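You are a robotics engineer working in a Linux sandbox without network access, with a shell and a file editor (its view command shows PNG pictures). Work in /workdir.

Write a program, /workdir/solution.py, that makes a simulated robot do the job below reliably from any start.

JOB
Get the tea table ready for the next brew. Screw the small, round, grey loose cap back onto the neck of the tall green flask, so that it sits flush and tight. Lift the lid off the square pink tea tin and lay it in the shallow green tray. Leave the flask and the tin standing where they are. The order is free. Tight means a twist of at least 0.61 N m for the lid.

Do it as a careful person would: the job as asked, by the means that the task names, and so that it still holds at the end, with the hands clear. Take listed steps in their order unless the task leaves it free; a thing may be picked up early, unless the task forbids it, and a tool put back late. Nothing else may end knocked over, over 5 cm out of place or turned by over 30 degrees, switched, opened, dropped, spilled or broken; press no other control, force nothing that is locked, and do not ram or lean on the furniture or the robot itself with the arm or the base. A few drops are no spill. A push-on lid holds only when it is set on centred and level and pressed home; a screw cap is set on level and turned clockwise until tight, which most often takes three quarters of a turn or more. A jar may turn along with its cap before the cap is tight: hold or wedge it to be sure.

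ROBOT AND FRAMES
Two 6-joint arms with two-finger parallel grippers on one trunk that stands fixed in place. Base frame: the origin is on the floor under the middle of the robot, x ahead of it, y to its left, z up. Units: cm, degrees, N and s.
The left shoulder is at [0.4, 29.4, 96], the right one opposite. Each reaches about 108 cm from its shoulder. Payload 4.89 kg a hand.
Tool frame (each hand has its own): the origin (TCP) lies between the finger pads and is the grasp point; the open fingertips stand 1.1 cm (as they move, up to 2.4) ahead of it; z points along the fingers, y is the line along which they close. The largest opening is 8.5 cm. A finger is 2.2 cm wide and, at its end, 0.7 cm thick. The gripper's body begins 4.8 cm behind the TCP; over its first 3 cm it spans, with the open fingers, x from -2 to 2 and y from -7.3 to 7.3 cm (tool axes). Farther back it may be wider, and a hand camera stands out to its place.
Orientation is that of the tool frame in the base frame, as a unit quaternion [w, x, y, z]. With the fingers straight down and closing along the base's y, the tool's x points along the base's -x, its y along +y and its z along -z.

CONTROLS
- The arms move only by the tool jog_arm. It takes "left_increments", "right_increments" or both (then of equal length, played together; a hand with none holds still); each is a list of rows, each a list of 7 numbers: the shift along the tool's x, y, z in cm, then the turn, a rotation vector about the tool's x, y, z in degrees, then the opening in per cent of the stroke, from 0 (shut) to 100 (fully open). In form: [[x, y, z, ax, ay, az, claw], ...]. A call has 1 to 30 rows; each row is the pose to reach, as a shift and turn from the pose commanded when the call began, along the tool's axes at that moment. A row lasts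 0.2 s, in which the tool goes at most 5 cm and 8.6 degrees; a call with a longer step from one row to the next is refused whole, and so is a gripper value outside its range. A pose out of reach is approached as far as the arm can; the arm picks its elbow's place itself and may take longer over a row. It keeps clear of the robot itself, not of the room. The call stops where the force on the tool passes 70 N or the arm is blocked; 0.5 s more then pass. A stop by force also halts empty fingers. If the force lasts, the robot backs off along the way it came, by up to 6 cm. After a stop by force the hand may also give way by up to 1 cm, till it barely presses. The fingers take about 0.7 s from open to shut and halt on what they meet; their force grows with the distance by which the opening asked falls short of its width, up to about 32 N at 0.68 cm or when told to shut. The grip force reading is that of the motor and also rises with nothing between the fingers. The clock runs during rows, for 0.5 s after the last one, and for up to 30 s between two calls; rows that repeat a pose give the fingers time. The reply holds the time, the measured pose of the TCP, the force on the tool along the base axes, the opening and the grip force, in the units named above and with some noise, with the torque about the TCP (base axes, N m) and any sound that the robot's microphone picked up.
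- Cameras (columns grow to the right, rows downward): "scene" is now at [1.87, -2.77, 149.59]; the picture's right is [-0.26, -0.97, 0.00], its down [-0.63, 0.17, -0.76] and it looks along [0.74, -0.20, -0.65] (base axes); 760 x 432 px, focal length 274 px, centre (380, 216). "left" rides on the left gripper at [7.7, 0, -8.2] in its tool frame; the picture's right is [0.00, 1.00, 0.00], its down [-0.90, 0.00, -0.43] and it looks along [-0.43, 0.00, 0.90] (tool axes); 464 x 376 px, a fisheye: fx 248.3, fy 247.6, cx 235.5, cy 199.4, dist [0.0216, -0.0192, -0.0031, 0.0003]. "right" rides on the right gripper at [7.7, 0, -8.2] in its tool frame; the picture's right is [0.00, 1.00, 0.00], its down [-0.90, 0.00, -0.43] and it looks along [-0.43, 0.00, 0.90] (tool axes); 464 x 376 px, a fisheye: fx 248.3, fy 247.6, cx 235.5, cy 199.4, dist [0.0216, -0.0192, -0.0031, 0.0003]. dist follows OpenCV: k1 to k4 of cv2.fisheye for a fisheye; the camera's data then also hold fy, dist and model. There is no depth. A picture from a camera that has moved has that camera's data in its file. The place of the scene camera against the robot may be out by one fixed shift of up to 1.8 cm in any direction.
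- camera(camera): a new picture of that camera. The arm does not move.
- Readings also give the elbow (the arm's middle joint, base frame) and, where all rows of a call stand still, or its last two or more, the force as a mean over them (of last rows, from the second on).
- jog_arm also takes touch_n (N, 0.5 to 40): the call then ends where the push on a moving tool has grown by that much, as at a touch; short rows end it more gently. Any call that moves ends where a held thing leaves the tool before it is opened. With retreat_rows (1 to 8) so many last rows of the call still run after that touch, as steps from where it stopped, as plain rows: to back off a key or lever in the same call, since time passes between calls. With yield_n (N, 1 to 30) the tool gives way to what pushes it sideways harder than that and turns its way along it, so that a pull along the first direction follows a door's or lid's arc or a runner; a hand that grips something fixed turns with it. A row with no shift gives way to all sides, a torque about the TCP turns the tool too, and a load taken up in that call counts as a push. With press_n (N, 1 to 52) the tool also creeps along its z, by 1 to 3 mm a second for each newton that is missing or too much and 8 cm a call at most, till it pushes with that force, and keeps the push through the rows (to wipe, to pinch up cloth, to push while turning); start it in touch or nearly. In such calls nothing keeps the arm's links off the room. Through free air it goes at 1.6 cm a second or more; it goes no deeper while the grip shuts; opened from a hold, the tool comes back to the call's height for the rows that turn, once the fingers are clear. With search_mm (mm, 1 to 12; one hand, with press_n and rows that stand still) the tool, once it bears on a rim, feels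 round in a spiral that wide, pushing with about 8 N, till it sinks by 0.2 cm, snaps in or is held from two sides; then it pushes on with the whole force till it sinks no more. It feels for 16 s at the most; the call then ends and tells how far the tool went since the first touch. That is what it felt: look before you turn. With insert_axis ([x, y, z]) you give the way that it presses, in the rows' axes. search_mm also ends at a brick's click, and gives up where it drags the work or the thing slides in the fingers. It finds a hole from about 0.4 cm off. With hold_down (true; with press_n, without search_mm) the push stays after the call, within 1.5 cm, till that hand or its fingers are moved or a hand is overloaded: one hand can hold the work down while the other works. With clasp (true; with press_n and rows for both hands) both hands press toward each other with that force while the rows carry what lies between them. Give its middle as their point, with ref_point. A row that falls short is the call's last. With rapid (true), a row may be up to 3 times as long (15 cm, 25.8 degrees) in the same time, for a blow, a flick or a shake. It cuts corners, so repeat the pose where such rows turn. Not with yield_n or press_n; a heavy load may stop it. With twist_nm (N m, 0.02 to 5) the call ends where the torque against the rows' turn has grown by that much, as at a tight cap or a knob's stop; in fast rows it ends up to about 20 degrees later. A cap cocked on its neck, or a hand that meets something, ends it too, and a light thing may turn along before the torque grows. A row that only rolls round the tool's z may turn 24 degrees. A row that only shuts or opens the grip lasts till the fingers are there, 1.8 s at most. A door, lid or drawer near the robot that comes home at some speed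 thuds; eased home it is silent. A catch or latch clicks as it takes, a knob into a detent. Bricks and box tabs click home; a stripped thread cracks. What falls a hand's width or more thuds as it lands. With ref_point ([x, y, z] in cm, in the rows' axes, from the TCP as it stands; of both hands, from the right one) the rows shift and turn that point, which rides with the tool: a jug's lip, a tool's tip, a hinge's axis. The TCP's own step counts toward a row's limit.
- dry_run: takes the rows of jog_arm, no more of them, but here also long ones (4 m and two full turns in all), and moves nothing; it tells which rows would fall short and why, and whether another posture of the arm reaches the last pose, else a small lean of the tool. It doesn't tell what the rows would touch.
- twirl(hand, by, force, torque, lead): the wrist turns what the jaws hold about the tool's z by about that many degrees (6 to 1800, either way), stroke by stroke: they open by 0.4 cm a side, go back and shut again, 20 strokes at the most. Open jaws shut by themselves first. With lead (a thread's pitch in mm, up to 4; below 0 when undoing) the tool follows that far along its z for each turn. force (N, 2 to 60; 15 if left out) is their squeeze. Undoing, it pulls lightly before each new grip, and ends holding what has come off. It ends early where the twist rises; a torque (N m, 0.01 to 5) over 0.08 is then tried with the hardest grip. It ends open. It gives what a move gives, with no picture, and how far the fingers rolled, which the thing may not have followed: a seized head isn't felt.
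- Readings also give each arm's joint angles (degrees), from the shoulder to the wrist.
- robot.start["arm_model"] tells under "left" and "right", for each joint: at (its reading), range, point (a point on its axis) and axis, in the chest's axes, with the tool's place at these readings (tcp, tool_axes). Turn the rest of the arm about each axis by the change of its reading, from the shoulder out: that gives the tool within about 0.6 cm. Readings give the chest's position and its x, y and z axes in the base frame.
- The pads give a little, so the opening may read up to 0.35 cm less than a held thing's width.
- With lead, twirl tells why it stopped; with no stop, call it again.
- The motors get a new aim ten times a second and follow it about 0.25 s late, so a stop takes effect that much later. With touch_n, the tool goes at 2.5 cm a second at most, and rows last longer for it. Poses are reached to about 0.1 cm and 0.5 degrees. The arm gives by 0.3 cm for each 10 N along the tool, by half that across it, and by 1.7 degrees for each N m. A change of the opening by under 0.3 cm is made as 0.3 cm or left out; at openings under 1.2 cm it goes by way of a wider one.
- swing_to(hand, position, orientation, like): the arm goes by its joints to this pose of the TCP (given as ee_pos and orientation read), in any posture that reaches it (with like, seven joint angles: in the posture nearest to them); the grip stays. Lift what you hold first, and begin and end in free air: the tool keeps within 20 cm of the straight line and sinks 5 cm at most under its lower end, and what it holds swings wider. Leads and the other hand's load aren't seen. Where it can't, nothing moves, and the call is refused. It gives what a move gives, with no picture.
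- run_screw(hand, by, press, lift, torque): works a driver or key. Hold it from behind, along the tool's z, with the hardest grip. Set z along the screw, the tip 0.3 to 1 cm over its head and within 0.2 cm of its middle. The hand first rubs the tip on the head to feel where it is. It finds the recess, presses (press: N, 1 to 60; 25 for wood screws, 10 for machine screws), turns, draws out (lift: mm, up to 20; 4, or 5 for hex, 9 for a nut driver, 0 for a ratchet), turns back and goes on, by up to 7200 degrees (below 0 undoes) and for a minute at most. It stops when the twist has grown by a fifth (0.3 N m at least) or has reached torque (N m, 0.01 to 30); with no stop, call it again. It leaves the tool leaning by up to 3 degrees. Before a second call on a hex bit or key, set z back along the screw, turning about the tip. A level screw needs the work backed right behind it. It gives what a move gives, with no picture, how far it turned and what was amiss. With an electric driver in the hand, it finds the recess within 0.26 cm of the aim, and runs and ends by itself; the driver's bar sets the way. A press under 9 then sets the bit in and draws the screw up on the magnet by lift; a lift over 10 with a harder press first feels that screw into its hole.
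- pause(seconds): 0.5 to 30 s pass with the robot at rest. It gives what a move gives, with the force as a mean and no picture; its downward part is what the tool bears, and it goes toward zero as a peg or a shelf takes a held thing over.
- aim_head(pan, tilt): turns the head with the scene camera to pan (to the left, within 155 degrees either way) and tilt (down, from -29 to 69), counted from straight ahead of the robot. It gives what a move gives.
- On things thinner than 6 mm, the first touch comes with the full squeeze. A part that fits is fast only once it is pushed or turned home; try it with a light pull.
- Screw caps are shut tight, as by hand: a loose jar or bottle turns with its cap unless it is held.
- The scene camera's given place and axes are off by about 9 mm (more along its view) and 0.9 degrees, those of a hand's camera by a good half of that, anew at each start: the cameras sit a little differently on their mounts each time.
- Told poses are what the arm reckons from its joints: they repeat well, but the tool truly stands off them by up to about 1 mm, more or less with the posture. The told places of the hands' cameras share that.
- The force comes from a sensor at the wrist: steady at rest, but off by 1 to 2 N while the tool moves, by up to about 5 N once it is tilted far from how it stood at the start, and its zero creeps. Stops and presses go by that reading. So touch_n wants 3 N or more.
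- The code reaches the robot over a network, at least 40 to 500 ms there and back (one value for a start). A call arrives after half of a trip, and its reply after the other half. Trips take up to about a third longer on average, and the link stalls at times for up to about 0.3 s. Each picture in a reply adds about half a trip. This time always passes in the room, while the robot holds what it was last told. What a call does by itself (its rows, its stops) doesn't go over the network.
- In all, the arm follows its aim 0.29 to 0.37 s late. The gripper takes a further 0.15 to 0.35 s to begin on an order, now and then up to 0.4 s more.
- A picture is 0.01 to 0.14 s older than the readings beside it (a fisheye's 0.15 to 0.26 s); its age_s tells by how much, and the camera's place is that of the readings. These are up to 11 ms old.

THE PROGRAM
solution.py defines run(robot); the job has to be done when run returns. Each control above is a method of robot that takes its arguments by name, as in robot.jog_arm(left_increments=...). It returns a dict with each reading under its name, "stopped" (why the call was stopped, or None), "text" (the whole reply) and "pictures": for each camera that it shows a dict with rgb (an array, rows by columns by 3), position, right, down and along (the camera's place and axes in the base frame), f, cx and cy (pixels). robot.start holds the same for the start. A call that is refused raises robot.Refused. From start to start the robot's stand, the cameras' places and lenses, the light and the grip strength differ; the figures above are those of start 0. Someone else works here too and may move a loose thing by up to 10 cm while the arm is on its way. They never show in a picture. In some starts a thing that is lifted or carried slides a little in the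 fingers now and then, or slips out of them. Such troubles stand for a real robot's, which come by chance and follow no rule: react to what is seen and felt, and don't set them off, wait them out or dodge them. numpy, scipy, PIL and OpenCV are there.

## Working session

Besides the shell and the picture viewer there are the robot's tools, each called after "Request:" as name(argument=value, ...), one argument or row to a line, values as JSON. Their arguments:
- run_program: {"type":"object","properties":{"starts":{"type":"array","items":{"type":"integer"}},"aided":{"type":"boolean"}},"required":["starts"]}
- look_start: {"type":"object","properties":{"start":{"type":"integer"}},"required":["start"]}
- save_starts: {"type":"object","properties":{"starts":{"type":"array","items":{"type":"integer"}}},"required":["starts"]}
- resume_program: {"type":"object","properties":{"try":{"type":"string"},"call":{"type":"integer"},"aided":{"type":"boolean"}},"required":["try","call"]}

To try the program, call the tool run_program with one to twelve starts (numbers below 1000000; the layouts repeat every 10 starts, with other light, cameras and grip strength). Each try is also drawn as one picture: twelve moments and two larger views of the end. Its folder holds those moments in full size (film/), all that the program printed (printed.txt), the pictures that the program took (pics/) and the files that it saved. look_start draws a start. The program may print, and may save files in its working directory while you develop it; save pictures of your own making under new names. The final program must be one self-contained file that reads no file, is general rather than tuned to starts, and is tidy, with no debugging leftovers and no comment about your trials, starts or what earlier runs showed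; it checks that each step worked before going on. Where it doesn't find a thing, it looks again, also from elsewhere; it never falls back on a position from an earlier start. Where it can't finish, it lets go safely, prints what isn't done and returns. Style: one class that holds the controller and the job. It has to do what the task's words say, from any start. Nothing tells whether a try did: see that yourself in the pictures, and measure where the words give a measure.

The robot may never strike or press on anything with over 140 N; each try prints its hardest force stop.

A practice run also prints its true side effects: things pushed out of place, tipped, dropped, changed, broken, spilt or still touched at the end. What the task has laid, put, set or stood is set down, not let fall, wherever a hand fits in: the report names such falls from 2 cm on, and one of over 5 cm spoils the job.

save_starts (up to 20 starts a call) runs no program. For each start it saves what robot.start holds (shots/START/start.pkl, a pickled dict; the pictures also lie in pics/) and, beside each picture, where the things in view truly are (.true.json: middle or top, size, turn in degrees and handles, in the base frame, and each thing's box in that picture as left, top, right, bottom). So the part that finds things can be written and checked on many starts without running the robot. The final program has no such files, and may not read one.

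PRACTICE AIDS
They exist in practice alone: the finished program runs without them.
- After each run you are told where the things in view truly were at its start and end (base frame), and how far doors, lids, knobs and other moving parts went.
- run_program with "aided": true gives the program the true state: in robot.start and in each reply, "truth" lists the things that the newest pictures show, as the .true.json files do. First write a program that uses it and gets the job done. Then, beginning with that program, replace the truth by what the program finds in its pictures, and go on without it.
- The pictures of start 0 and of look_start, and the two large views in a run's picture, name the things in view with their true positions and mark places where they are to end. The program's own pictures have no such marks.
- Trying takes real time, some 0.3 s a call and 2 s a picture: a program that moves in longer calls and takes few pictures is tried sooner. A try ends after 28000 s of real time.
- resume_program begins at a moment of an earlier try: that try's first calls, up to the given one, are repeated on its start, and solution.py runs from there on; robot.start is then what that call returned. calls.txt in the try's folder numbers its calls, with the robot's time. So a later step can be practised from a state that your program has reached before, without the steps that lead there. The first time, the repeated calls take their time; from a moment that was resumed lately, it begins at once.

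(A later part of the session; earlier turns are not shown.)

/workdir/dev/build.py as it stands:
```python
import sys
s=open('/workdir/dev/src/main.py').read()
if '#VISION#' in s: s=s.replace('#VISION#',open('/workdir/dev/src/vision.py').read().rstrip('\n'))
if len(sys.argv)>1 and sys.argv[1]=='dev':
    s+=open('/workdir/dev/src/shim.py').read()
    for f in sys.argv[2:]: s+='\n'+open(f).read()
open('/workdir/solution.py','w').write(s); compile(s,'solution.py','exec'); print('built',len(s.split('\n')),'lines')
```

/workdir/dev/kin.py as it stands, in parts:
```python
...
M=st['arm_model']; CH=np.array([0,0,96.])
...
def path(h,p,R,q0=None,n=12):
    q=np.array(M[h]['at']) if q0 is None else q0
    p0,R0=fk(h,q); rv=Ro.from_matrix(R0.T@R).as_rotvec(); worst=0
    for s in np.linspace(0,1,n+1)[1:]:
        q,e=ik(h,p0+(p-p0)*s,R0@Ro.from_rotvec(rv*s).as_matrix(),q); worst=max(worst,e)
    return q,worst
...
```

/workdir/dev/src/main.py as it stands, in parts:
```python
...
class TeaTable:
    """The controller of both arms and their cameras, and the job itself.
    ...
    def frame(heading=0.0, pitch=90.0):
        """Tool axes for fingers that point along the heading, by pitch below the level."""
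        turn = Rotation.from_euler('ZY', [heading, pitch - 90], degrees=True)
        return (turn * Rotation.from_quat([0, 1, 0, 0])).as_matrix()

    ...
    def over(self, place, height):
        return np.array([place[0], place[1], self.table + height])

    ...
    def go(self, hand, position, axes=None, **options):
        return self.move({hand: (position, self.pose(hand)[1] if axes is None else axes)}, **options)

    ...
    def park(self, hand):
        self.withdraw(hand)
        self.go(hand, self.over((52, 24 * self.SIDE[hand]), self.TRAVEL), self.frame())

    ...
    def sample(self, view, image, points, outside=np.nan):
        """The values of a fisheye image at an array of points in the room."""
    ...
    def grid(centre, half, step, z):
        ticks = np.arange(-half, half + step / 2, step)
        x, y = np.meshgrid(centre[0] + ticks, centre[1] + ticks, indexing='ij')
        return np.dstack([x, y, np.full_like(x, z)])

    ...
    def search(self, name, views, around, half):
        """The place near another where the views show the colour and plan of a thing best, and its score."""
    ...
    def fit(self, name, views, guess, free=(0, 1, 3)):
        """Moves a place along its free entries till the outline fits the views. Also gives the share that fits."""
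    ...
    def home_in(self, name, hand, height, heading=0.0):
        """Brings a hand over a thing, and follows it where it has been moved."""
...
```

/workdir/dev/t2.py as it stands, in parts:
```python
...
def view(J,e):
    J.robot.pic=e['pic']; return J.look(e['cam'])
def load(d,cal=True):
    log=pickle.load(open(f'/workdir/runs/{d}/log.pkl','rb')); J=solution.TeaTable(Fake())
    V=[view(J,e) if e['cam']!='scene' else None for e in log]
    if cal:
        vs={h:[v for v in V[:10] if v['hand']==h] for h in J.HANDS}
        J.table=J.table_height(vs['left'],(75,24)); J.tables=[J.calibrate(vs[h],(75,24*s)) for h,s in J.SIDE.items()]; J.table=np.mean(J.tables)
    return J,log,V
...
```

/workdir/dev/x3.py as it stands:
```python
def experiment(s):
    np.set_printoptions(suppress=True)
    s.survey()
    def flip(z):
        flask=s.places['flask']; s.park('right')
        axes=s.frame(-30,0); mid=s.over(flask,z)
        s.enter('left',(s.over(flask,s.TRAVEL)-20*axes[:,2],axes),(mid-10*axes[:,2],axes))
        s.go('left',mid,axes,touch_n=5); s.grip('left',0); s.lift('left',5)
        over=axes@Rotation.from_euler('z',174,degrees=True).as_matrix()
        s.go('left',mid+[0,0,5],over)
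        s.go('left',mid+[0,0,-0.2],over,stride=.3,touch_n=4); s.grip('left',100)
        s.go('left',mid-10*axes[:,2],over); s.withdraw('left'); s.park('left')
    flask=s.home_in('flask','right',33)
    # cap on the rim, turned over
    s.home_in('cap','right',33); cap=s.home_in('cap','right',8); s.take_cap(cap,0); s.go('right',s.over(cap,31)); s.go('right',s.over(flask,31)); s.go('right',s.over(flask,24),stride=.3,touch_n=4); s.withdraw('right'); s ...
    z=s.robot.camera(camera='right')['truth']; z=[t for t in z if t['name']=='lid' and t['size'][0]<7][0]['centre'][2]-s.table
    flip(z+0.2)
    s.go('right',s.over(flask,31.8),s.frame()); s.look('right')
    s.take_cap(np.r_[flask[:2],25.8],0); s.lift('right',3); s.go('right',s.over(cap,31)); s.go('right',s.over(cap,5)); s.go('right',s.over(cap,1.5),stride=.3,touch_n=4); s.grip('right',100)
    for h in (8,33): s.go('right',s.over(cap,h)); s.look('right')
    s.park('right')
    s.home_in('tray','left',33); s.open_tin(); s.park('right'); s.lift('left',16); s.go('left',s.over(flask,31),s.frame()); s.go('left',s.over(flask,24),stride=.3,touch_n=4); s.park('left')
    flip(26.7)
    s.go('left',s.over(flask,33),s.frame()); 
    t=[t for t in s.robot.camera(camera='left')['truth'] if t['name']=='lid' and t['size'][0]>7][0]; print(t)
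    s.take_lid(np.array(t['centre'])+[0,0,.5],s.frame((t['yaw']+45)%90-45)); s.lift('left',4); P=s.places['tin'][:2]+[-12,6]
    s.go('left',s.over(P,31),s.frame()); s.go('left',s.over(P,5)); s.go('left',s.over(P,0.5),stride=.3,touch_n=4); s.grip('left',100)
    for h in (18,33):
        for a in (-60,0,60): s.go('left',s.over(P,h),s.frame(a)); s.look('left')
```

View /workdir/m.png

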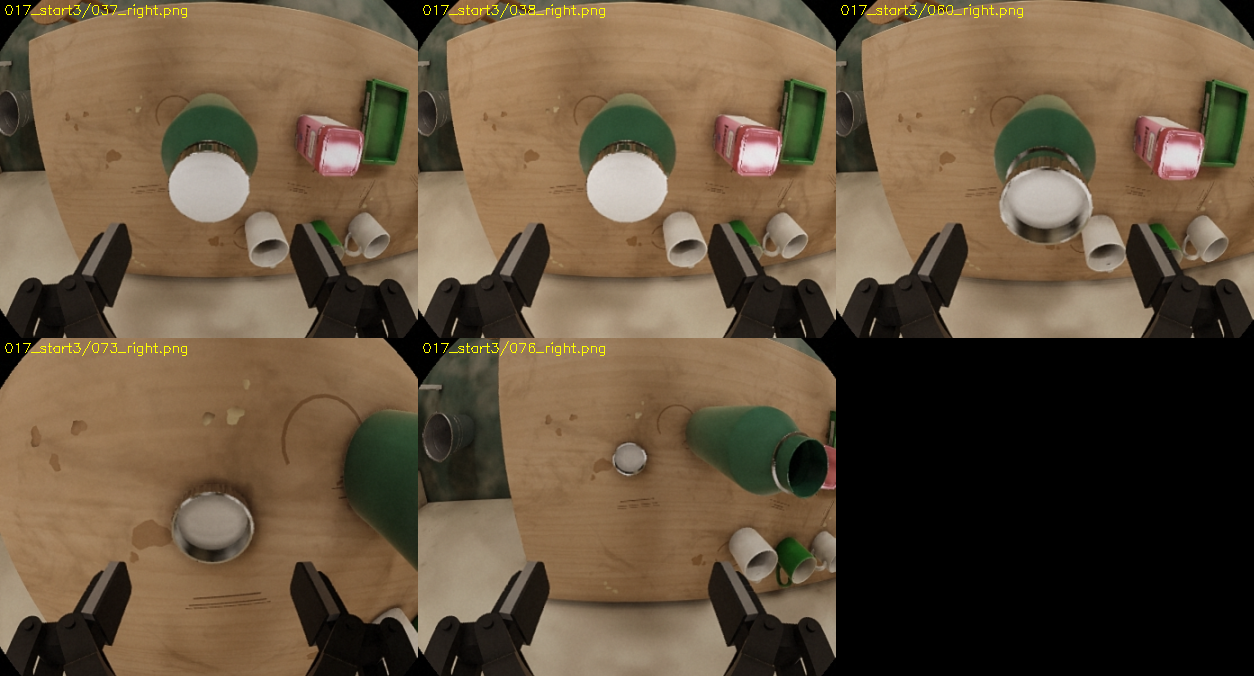

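```bash
cd /workdir && python - <<'EOF'
s=open('dev/x3.py').read()
a=s.index("    # cap on the rim"); b=s.index("    s.park('right')\n    s.home_in('tray'")
s=s[:a]+s[b:]
s=s.replace("s.go('left',s.over(flask,33),s.frame()); ","s.go('left',s.over(flask,31),s.frame()); ")
open('dev/x4.py','w').write(s)
EOF
python dev/build.py dev dev/x4.py
```

```text
built 615 lines
```

Request:
run_program(
  starts=[1],
  aided=true,
)

```text
start 1: the program crashed; ended at 98 s after 46 calls; force stops 0; side effects: none; picture: runs/018_start1/film.png
truly, at the start (base frame, cm): tea flask middle [70.0, -10.0, 92.9], turned 0.0 degrees; tea tin middle [72.0, 10.0, 85.6], turned 0.0 degrees; lid middle [72.0, 10.0, 90.7], turned 0.0 degrees; kit tray middle [68.0, 27.0, 81.5], turned 0.0 degrees
truly, at the end (base frame, cm): tea flask middle [70.0, -10.0, 92.9], turned 0.0 degrees; tea tin middle [72.1, 9.9, 85.6], turned 0.0 degrees; lid middle [70.1, -10.1, 105.2], turned 0.0 degrees; lid middle [75.0, -25.0, 80.9], turned 0.0 degrees; mug middle [95.0, 2.0, 84.7], turned 20.0 degrees
truly, parts that move: kettle lid turns from 0 (shut) to 82 (open) degrees: -0 at the start, -0 to -0 on the way, -0 at the end; kettle switch turns from 0 (shut) to 14 (open) degrees: 0 at the start, 0 to 0 on the way, 0 at the end; first aid drawer slides from 0 (shut) to 312 (open) mm: 0 at the start, 0 to 0 on the way, 0 at the end; tea drawer slides from 0 (shut) to 312 (open) mm: 0 at the start, 0 to 0 on the way, 0 at the end
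Traceback (most recent call last):
  File "solution.py", line 588, in run
    (globals().get('experiment') or TeaTable.work)(job)
    ~~~~~~~~~~~~~~~~~~~~~~~~~~~~~~~~~~~~~~~~~~~~~~^^^^^
  File "solution.py", line 607, in experiment
    s.home_in('tray','left',33); s.open_tin(); s.park('right'); s.lift('left',16); s.go('left',s.over(flask,31),s.frame()); s.go('left',s.over(flask,24),stride=.3,touch_n=4); s.park('left')
                                                                                                                                                                               ~~~~~~^^^^^^^^
  File "solution.py", line 120, in park
    self.withdraw(hand)
    ~~~~~~~~~~~~~^^^^^^
  File "solution.py", line 117, in withdraw
    self.lift(hand, self.TRAVEL - self.height(hand))
    ~~~~~~~~~^^^^^^^^^^^^^^^^^^^^^^^^^^^^^^^^^^^^^^^
  File "solution.py", line 94, in lift
    return self.go(hand, self.pose(hand)[0] + [0, 0, by], **options)
           ~~~~~~~^^^^^^^^^^^^^^^^^^^^^^^^^^^^^^^^^^^^^^^^^^^^^^^^^^
  File "solution.py", line 91, in go
    return self.move({hand: (position, self.pose(hand)[1] if axes is None else axes)}, **options)
           ~~~~~~~~~^^^^^^^^^^^^^^^^^^^^^^^^^^^^^^^^^^^^^^^^^^^^^^^^^^^^^^^^^^^^^^^^^^^^^^^^^^^^^
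  File "solution.py", line 88, in move
    return self.jog({hand: np.outer(shares, way) for hand, way in ways.items()}, **options)
           ~~~~~~~~^^^^^^^^^^^^^^^^^^^^^^^^^^^^^^^^^^^^^^^^^^^^^^^^^^^^^^^^^^^^^^^^^^^^^^^^
  File "solution.py", line 76, in jog
    raise RuntimeError('a pose is out of reach')
RuntimeError: a pose is out of reach
```

```bash
cd /workdir; tail -n 2 runs/018_start1/trace.txt | cut -c1-600; tail -n 1 runs/017_start3/trace.txt | cut -c1-600; python - <<'EOF'
import sys; sys.path.insert(0,'/workdir/dev')
from kin import *
print(M['left']['range'], M['left']['point'])
for z in (82,90,100,110,113,118):
    q=None
    for r in np.arange(70,100,.5):
        q,e=path('left',np.array([r,29.4,z*1.]),frame(),q,n=3 if q is not None else 12)
        if e>.1: print(z,r,q.round()); break
EOF
```

```text
45 t96.3 grip<withdraw<park<experiment   L [70.13, -10.02, 105.22] F[1.0, -0.2, 0.0] T[0.03, 0.14, 0.01] w8.52 g0.2 j29.8
46 t97.9 move<go<lift<withdraw<park<experiment   L [70.01, -9.85, 112.06] F[0.2, 0.4, 0.0] T[-0.06, 0.05, -0.01] w8.52 g0.1 j29.6 | left hand out of reach, approached as far as the arm can: row 3 (row 3: joint 3 at its end (1 is at the shoulder); short by 1.0 cm and 0.0 degrees)
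84 t170.9 move<go<experiment   L [76.2, -2.58, 110.4] F[0.0, -0.1, -0.3] T[0.01, 0.01, 0.0] w8.16 g39.5 j22.7 | left hand out of reach, approached as far as the arm can: row 3 (row 3: joint 3 at its end (1 is at the shoulder); short by 2.3 cm and 0.0 degrees)
[[-170.0, 170.0], [-95.0, 112.0], [0.0, 0.0], [2.0, 164.0], [-66.0, 273.0], [-170.0, 170.0], [-175.0, 175.0]] [[6.0, 42.0, 0.0], [0.36, 29.41, 0.0], [0.36, 29.41, 0.0], [-0.87, 44.31, 41.88], [32.37, 29.42, 56.39], [27.17, 17.83, 56.39], [36.29, 13.74, 46.38]]Traceback (most recent call last):
  File "<stdin>", line 7, in <module>
TypeError: frame() missing 2 required positional arguments: 'az' and 'pitch'
```

```bash
cd /workdir; python - <<'EOF'
import sys; sys.path.insert(0,'/workdir/dev')
from kin import *
print(M['left']['at'],M['left']['axis']); print(M['right']['point'],M['right']['range'])
for z in (82,90,100,110,112,113,118):
    q=None
    for r in np.arange(70,100,.25):
        q,e=path('left',np.array([r,29.4,z*1.]),frame(0,90),q,n=2 if q is not None else 12)
        if e>.1: print(z,r,q.round()); break
for p in ([70.01,-9.85,112.06],[76.2,-2.58,110.4],[76.5,5.5,113],[77.1,5.2,113]):
    print(path('left',np.array(p),frame(0,90)))
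EOF
grep -h "out of reach" runs/01[2-6]*/trace.txt | cut -c1-100 | head; grep -h "home_in<open_tin\|home_in<fetch" runs/016_start16/trace.txt | grep move | cut -c1-120
```

```text
[24.14, -9.77, 0.0, 78.06, 68.24, 89.98, 24.14] [[0.0, 0.0, -1.0], [0.4089, 0.9126, 0.0], [0.0, 0.0, 0.0], [0.4089, 0.9126, 0.0], [-0.4089, -0.9126, 0.0], [0.9126, -0.4089, -0.0008], [0.0009, 0.0, 1.0]]
[[6.0, -42.0, 0.0], [5.51, -28.21, 0.0], [5.51, -28.21, 0.0], [0.74, -41.49, 42.18], [39.57, -40.1, 47.36], [39.12, -27.41, 47.36], [49.11, -27.05, 37.36]] [[-170.0, 170.0], [-95.0, 112.0], [0.0, 0.0], [2.0, 164.0], [-66.0, 273.0], [-170.0, 170.0], [-175.0, 175.0]]
82 97.5 [-1. 82.  0.  2. 84. 90. -1.]
90 96.0 [-1. 76.  0.  2. 78. 90. -1.]
100 93.0 [-1. 69.  0.  2. 71. 90. -1.]
110 88.5 [-1. 61.  0.  2. 63. 90. -1.]
112 87.5 [-1. 60.  0.  2. 62. 90. -1.]
113 87.0 [-1. 59.  0.  2. 61. 90. -1.]
118 83.75 [-1. 55.  0.  2. 57. 90. -1.]
(array([29.63531972, 59.57419532,  0.        ,  2.        , 61.73523813,
       89.97911083, 29.62962049]), np.float64(0.1323534653813024))
(array([23.14280474, 60.86578145,  0.        ,  2.        , 62.92969993,
       89.99213978, 23.13708535]), np.float64(0.05389363014641928))
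(array([17.65941281, 46.75605321,  0.        , 25.28777469, 72.04088553,
       90.00108747, 17.65369144]), np.float64(4.7590815392573953e-11))
(array([17.73484782, 48.95506694,  0.        , 21.22089574, 70.1730203 ,
       90.00108747, 17.72912645]), np.float64(1.8741381578456718e-10))
25 t46.2 move<lay_lid   R [46.7, 7.38, 113.48] F[1.3, 0.9, 1.2] T[-0.08, 0.2, -0.09] w8.52 g0.1 j37.
26 t47.4 move<lay_lid   R [47.17, 7.57, 112.32] F[0.8, 0.7, 1.5] T[-0.06, 0.21, -0.07] w8.52 g0.0 j3
27 t39.8 move<lay_lid   R [51.19, 7.62, 113.39] F[0.4, -0.1, -1.3] T[0.05, -0.16, -0.02] w8.53 g0.1 
28 t40.8 move<lay_lid   R [51.21, 7.59, 113.39] F[0.6, 0.1, -1.1] T[0.02, -0.12, -0.04] w8.53 g0.1 j
29 t41.8 move<lay_lid   R [51.21, 7.59, 113.39] F[0.4, 0.1, -1.4] T[0.02, -0.16, -0.05] w8.53 g0.1 j
30 t42.8 move<lay_lid  {'touch_n': 6} R [51.21, 7.59, 113.39] F[0.7, -0.1, -0.9] T[0.04, -0.09, -0.0
18 t27.0 move<go<home_in<open_tin<lay_lid   L [76.56, 5.47, 112.96] F[-0.1, 0.1, 0.2] T[-0.02, -0.01, -0.02] w8.53 g0.1 
20 t29.5 move<go<home_in<open_tin<lay_lid   L [76.99, 5.09, 95.35] F[0.2, 0.6, -0.3] T[-0.08, 0.04, 0.0] w8.53 g0.0 j17.
55 t100.8 move<go<home_in<fetch_cap<screw_cap   R [80.05, -30.03, 112.79] F[0.1, 0.0, -0.1] T[-0.01, 0.02, 0.0] w8.53 g0
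57 t103.6 move<go<home_in<fetch_cap<screw_cap   R [79.86, -29.91, 87.88] F[0.6, 0.3, -0.3] T[-0.04, 0.1, 0.01] w8.53 g0.
```

```bash
cd /workdir && cat > dev/t3.py <<'EOF'
import sys; sys.path.insert(0,'/workdir/dev')
from t2 import *
import glob
orig=solution.TeaTable.contrast
def contrast(name,view):
    if name!='cap': return orig(name,view)
    red,blue=view['red'],view['blue']
    return np.clip(np.minimum((blue-red)/0.35,np.minimum((red+0.6)/0.25,(view['light']-3.9)/0.6)),-0.3,1.3).astype(np.float32)
if len(sys.argv)>1: solution.TeaTable.contrast=staticmethod(contrast)
for d in sorted(glob.glob('/workdir/runs/016*'))+['/workdir/runs/017_start3']:
    d=d.split('/')[-1]; J,log,V=load(d); k=0
    for e,v in zip(log,V):
        if e['cam']!='right' or e['n']<16: continue
        T={t['name']+str(t.get('size',[0])[0]):t for t in e['truth']}
        if 'lid5.8' not in T or 'tea flask10.0' not in T and 0: continue
        c=T['lid5.8']; p=e['read']['right_ee_pos']
        if np.hypot(p[0]-c['centre'][0],p[1]-c['centre'][1])>2: continue
        q=e['read']['right_orientation']
        if abs(q[2])<.99: continue
        high=c['centre'][2]>90
        g,sc=max((J.search('cap',[v],(p[0],p[1],z),2) for z in ((24.7,25.8) if high else (0,))),key=lambda f:f[1])
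        pl,sh=J.fit('cap',[v],g,(0,1,2) if high else (0,1))
        pts=J.grid(pl,2.5,.1,J.table+pl[2]+1.8); m=np.linalg.norm(pts[...,:2]-pl[:2],axis=2)<2.5
        li=J.sample(v,v['light'],pts)[m]
        print(d[4:],e['n'],'z',c['centre'][2],'tilt',c['tilt'],'err',np.r_[pl[:2]-c['centre'][:2],pl[2]+J.table+.9-c['centre'][2]],'foot %.2f sc %.2f sh %.2f sd %.2f p5 %.2f'%(pl[2],sc,sh,li.std(),np.median(li)-np.percentile(li,5)))
EOF
python dev/t3.py new
```

```text
start12 56 z 80.9 tilt 0 err [-0.03 -0.01  0.03] foot 0.00 sc 1.00 sh 1.00 sd 0.05 p5 0.11
start12 58 z 80.9 tilt 0 err [-0.05  0.04  0.03] foot 0.00 sc 1.00 sh 1.00 sd 0.05 p5 0.09
start12 69 z 105.6 tilt 0 err [-0.26  0.09  0.24] foot 24.91 sc 0.86 sh 0.96 sd 0.04 p5 0.07
start12 108 z 105.3 tilt 0 err [-0.22  0.08  0.19] foot 24.56 sc 0.90 sh 0.99 sd 0.03 p5 0.07
start16 56 z 80.9 tilt 0 err [-0.14  0.04 -0.13] foot 0.00 sc 0.99 sh 1.00 sd 0.01 p5 0.02
start16 58 z 80.9 tilt 0 err [-0.13  0.11 -0.13] foot 0.00 sc 0.99 sh 1.00 sd 0.05 p5 0.08
start16 69 z 105.6 tilt 0 err [-0.18  0.07 -0.02] foot 24.81 sc 0.86 sh 0.95 sd 0.02 p5 0.04
start16 113 z 105.3 tilt 0 err [-0.21  0.15 -0.09] foot 24.44 sc 0.86 sh 1.00 sd 0.02 p5 0.04
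start17 56 z 80.9 tilt 0 err [-0.23 -0.17 -0.12] foot 0.00 sc 0.98 sh 1.00 sd 0.02 p5 0.05
start17 58 z 80.9 tilt 0 err [-0.20 -0.05 -0.12] foot 0.00 sc 0.98 sh 0.99 sd 0.04 p5 0.08
start17 69 z 105.9 tilt 19 err [-1.22 -0.01  0.48] foot 25.60 sc 0.62 sh 0.66 sd 0.63 p5 1.77
start17 114 z 105.3 tilt 0 err [-0.12 -0.04 -0.23] foot 24.30 sc 0.89 sh 0.99 sd 0.03 p5 0.06
start18 56 z 80.9 tilt 0 err [ 0.11  0.00 -0.00] foot 0.00 sc 1.00 sh 1.00 sd 0.04 p5 0.06
start18 58 z 80.9 tilt 0 err [ 0.12 -0.01 -0.00] foot 0.00 sc 1.00 sh 1.00 sd 0.06 p5 0.09
start18 69 z 105.6 tilt 0 err [-0.03 -0.00  0.13] foot 24.84 sc 0.88 sh 0.97 sd 0.03 p5 0.07
start18 107 z 105.3 tilt 0 err [ 0.04  0.05  0.10] foot 24.51 sc 0.92 sh 1.00 sd 0.03 p5 0.05
start19 56 z 80.9 tilt 0 err [-0.11  0.06 -0.06] foot 0.00 sc 0.99 sh 1.00 sd 0.04 p5 0.07
start19 58 z 80.9 tilt 0 err [-0.14  0.09 -0.06] foot 0.00 sc 0.99 sh 1.00 sd 0.04 p5 0.05
start19 69 z 105.5 tilt 0 err [-0.34  0.15  0.21] foot 24.87 sc 0.89 sh 0.95 sd 0.02 p5 0.05
start19 109 z 105.3 tilt 0 err [-0.18  0.12  0.03] foot 24.49 sc 0.93 sh 0.96 sd 0.02 p5 0.05
start20 56 z 80.9 tilt 0 err [-0.08 -0.11 -0.00] foot 0.00 sc 0.99 sh 1.00 sd 0.02 p5 0.05
start20 58 z 80.9 tilt 0 err [-0.06 -0.05 -0.00] foot 0.00 sc 0.99 sh 1.00 sd 0.04 p5 0.07
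start20 69 z 105.6 tilt 0 err [-0.03 -0.07  0.01] foot 24.72 sc 0.83 sh 0.96 sd 0.02 p5 0.04
start20 109 z 105.3 tilt 0 err [ 0.02 -0.01 -0.05] foot 24.35 sc 0.90 sh 1.00 sd 0.02 p5 0.04
start21 56 z 80.9 tilt 0 err [-0.00 -0.03  0.03] foot 0.00 sc 1.00 sh 1.00 sd 0.04 p5 0.06
start21 58 z 80.9 tilt 0 err [-0.04  0.08  0.03] foot 0.00 sc 0.99 sh 1.00 sd 0.05 p5 0.07
start21 69 z 105.5 tilt 0 err [-0.16  0.10  0.21] foot 24.78 sc 0.86 sh 0.92 sd 0.03 p5 0.06
start21 107 z 105.3 tilt 0 err [-0.02  0.05  0.08] foot 24.45 sc 0.90 sh 0.97 sd 0.03 p5 0.05
start22 56 z 80.9 tilt 0 err [ 0.12  0.16  0.03] foot 0.00 sc 0.99 sh 1.00 sd 0.05 p5 0.09
start22 58 z 80.9 tilt 0 err [ 0.01  0.16  0.03] foot 0.00 sc 0.99 sh 1.00 sd 0.05 p5 0.10
start22 69 z 105.5 tilt 0 err [-0.01  0.14  0.08] foot 24.65 sc 0.87 sh 0.99 sd 0.04 p5 0.08
start22 111 z 105.3 tilt 0 err [ 0.01  0.13 -0.06] foot 24.30 sc 0.87 sh 1.00 sd 0.03 p5 0.06
start4 56 z 80.9 tilt 0 err [-0.11 -0.09 -0.14] foot 0.00 sc 0.99 sh 1.00 sd 0.03 p5 0.06
start4 58 z 80.9 tilt 0 err [-0.10 -0.08 -0.14] foot 0.00 sc 0.99 sh 1.00 sd 0.03 p5 0.04
start4 69 z 105.5 tilt 0 err [-0.23 -0.02  0.16] foot 24.91 sc 0.86 sh 0.99 sd 0.03 p5 0.06
start4 113 z 105.3 tilt 0 err [-0.17 -0.07 -0.01] foot 24.53 sc 0.94 sh 1.00 sd 0.03 p5 0.05
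start5 56 z 80.9 tilt 0 err [ 0.02 -0.16 -0.09] foot 0.00 sc 0.99 sh 1.00 sd 0.04 p5 0.07
start5 58 z 80.9 tilt 0 err [ 0.08 -0.08 -0.09] foot 0.00 sc 0.97 sh 1.00 sd 0.05 p5 0.07
start5 69 z 105.6 tilt 0 err [-0.05 -0.07  0.03] foot 24.83 sc 0.87 sh 0.96 sd 0.02 p5 0.05
start5 112 z 105.3 tilt 0 err [ 0.01 -0.07  0.01] foot 24.50 sc 0.92 sh 0.99 sd 0.02 p5 0.03
start3 19 z 80.9 tilt 0 err [-0.07  0.05 -0.14] foot 0.00 sc 1.00 sh 1.00 sd 0.04 p5 0.07
start3 21 z 80.9 tilt 0 err [-0.04  0.13 -0.14] foot 0.00 sc 0.98 sh 1.00 sd 0.04 p5 0.05
start3 30 z 105.5 tilt 0 err [-0.14  0.15  0.04] foot 24.78 sc 0.94 sh 1.00 sd 0.02 p5 0.05
start3 31 z 105.5 tilt 0 err [-0.13  0.15  0.06] foot 24.79 sc 0.94 sh 1.00 sd 0.02 p5 0.05
start3 46 z 106.7 tilt 180 err [-0.17  0.14  0.08] foot 26.02 sc 0.78 sh 0.89 sd 0.48 p5 1.35
start3 56 z 80.9 tilt 180 err [-0.04  0.10 -0.14] foot 0.00 sc 0.85 sh 0.97 sd 0.43 p5 1.23
start3 58 z 80.9 tilt 180 err [-0.07 -0.02 -0.14] foot 0.00 sc 0.98 sh 0.85 sd 0.17 p5 0.46
```

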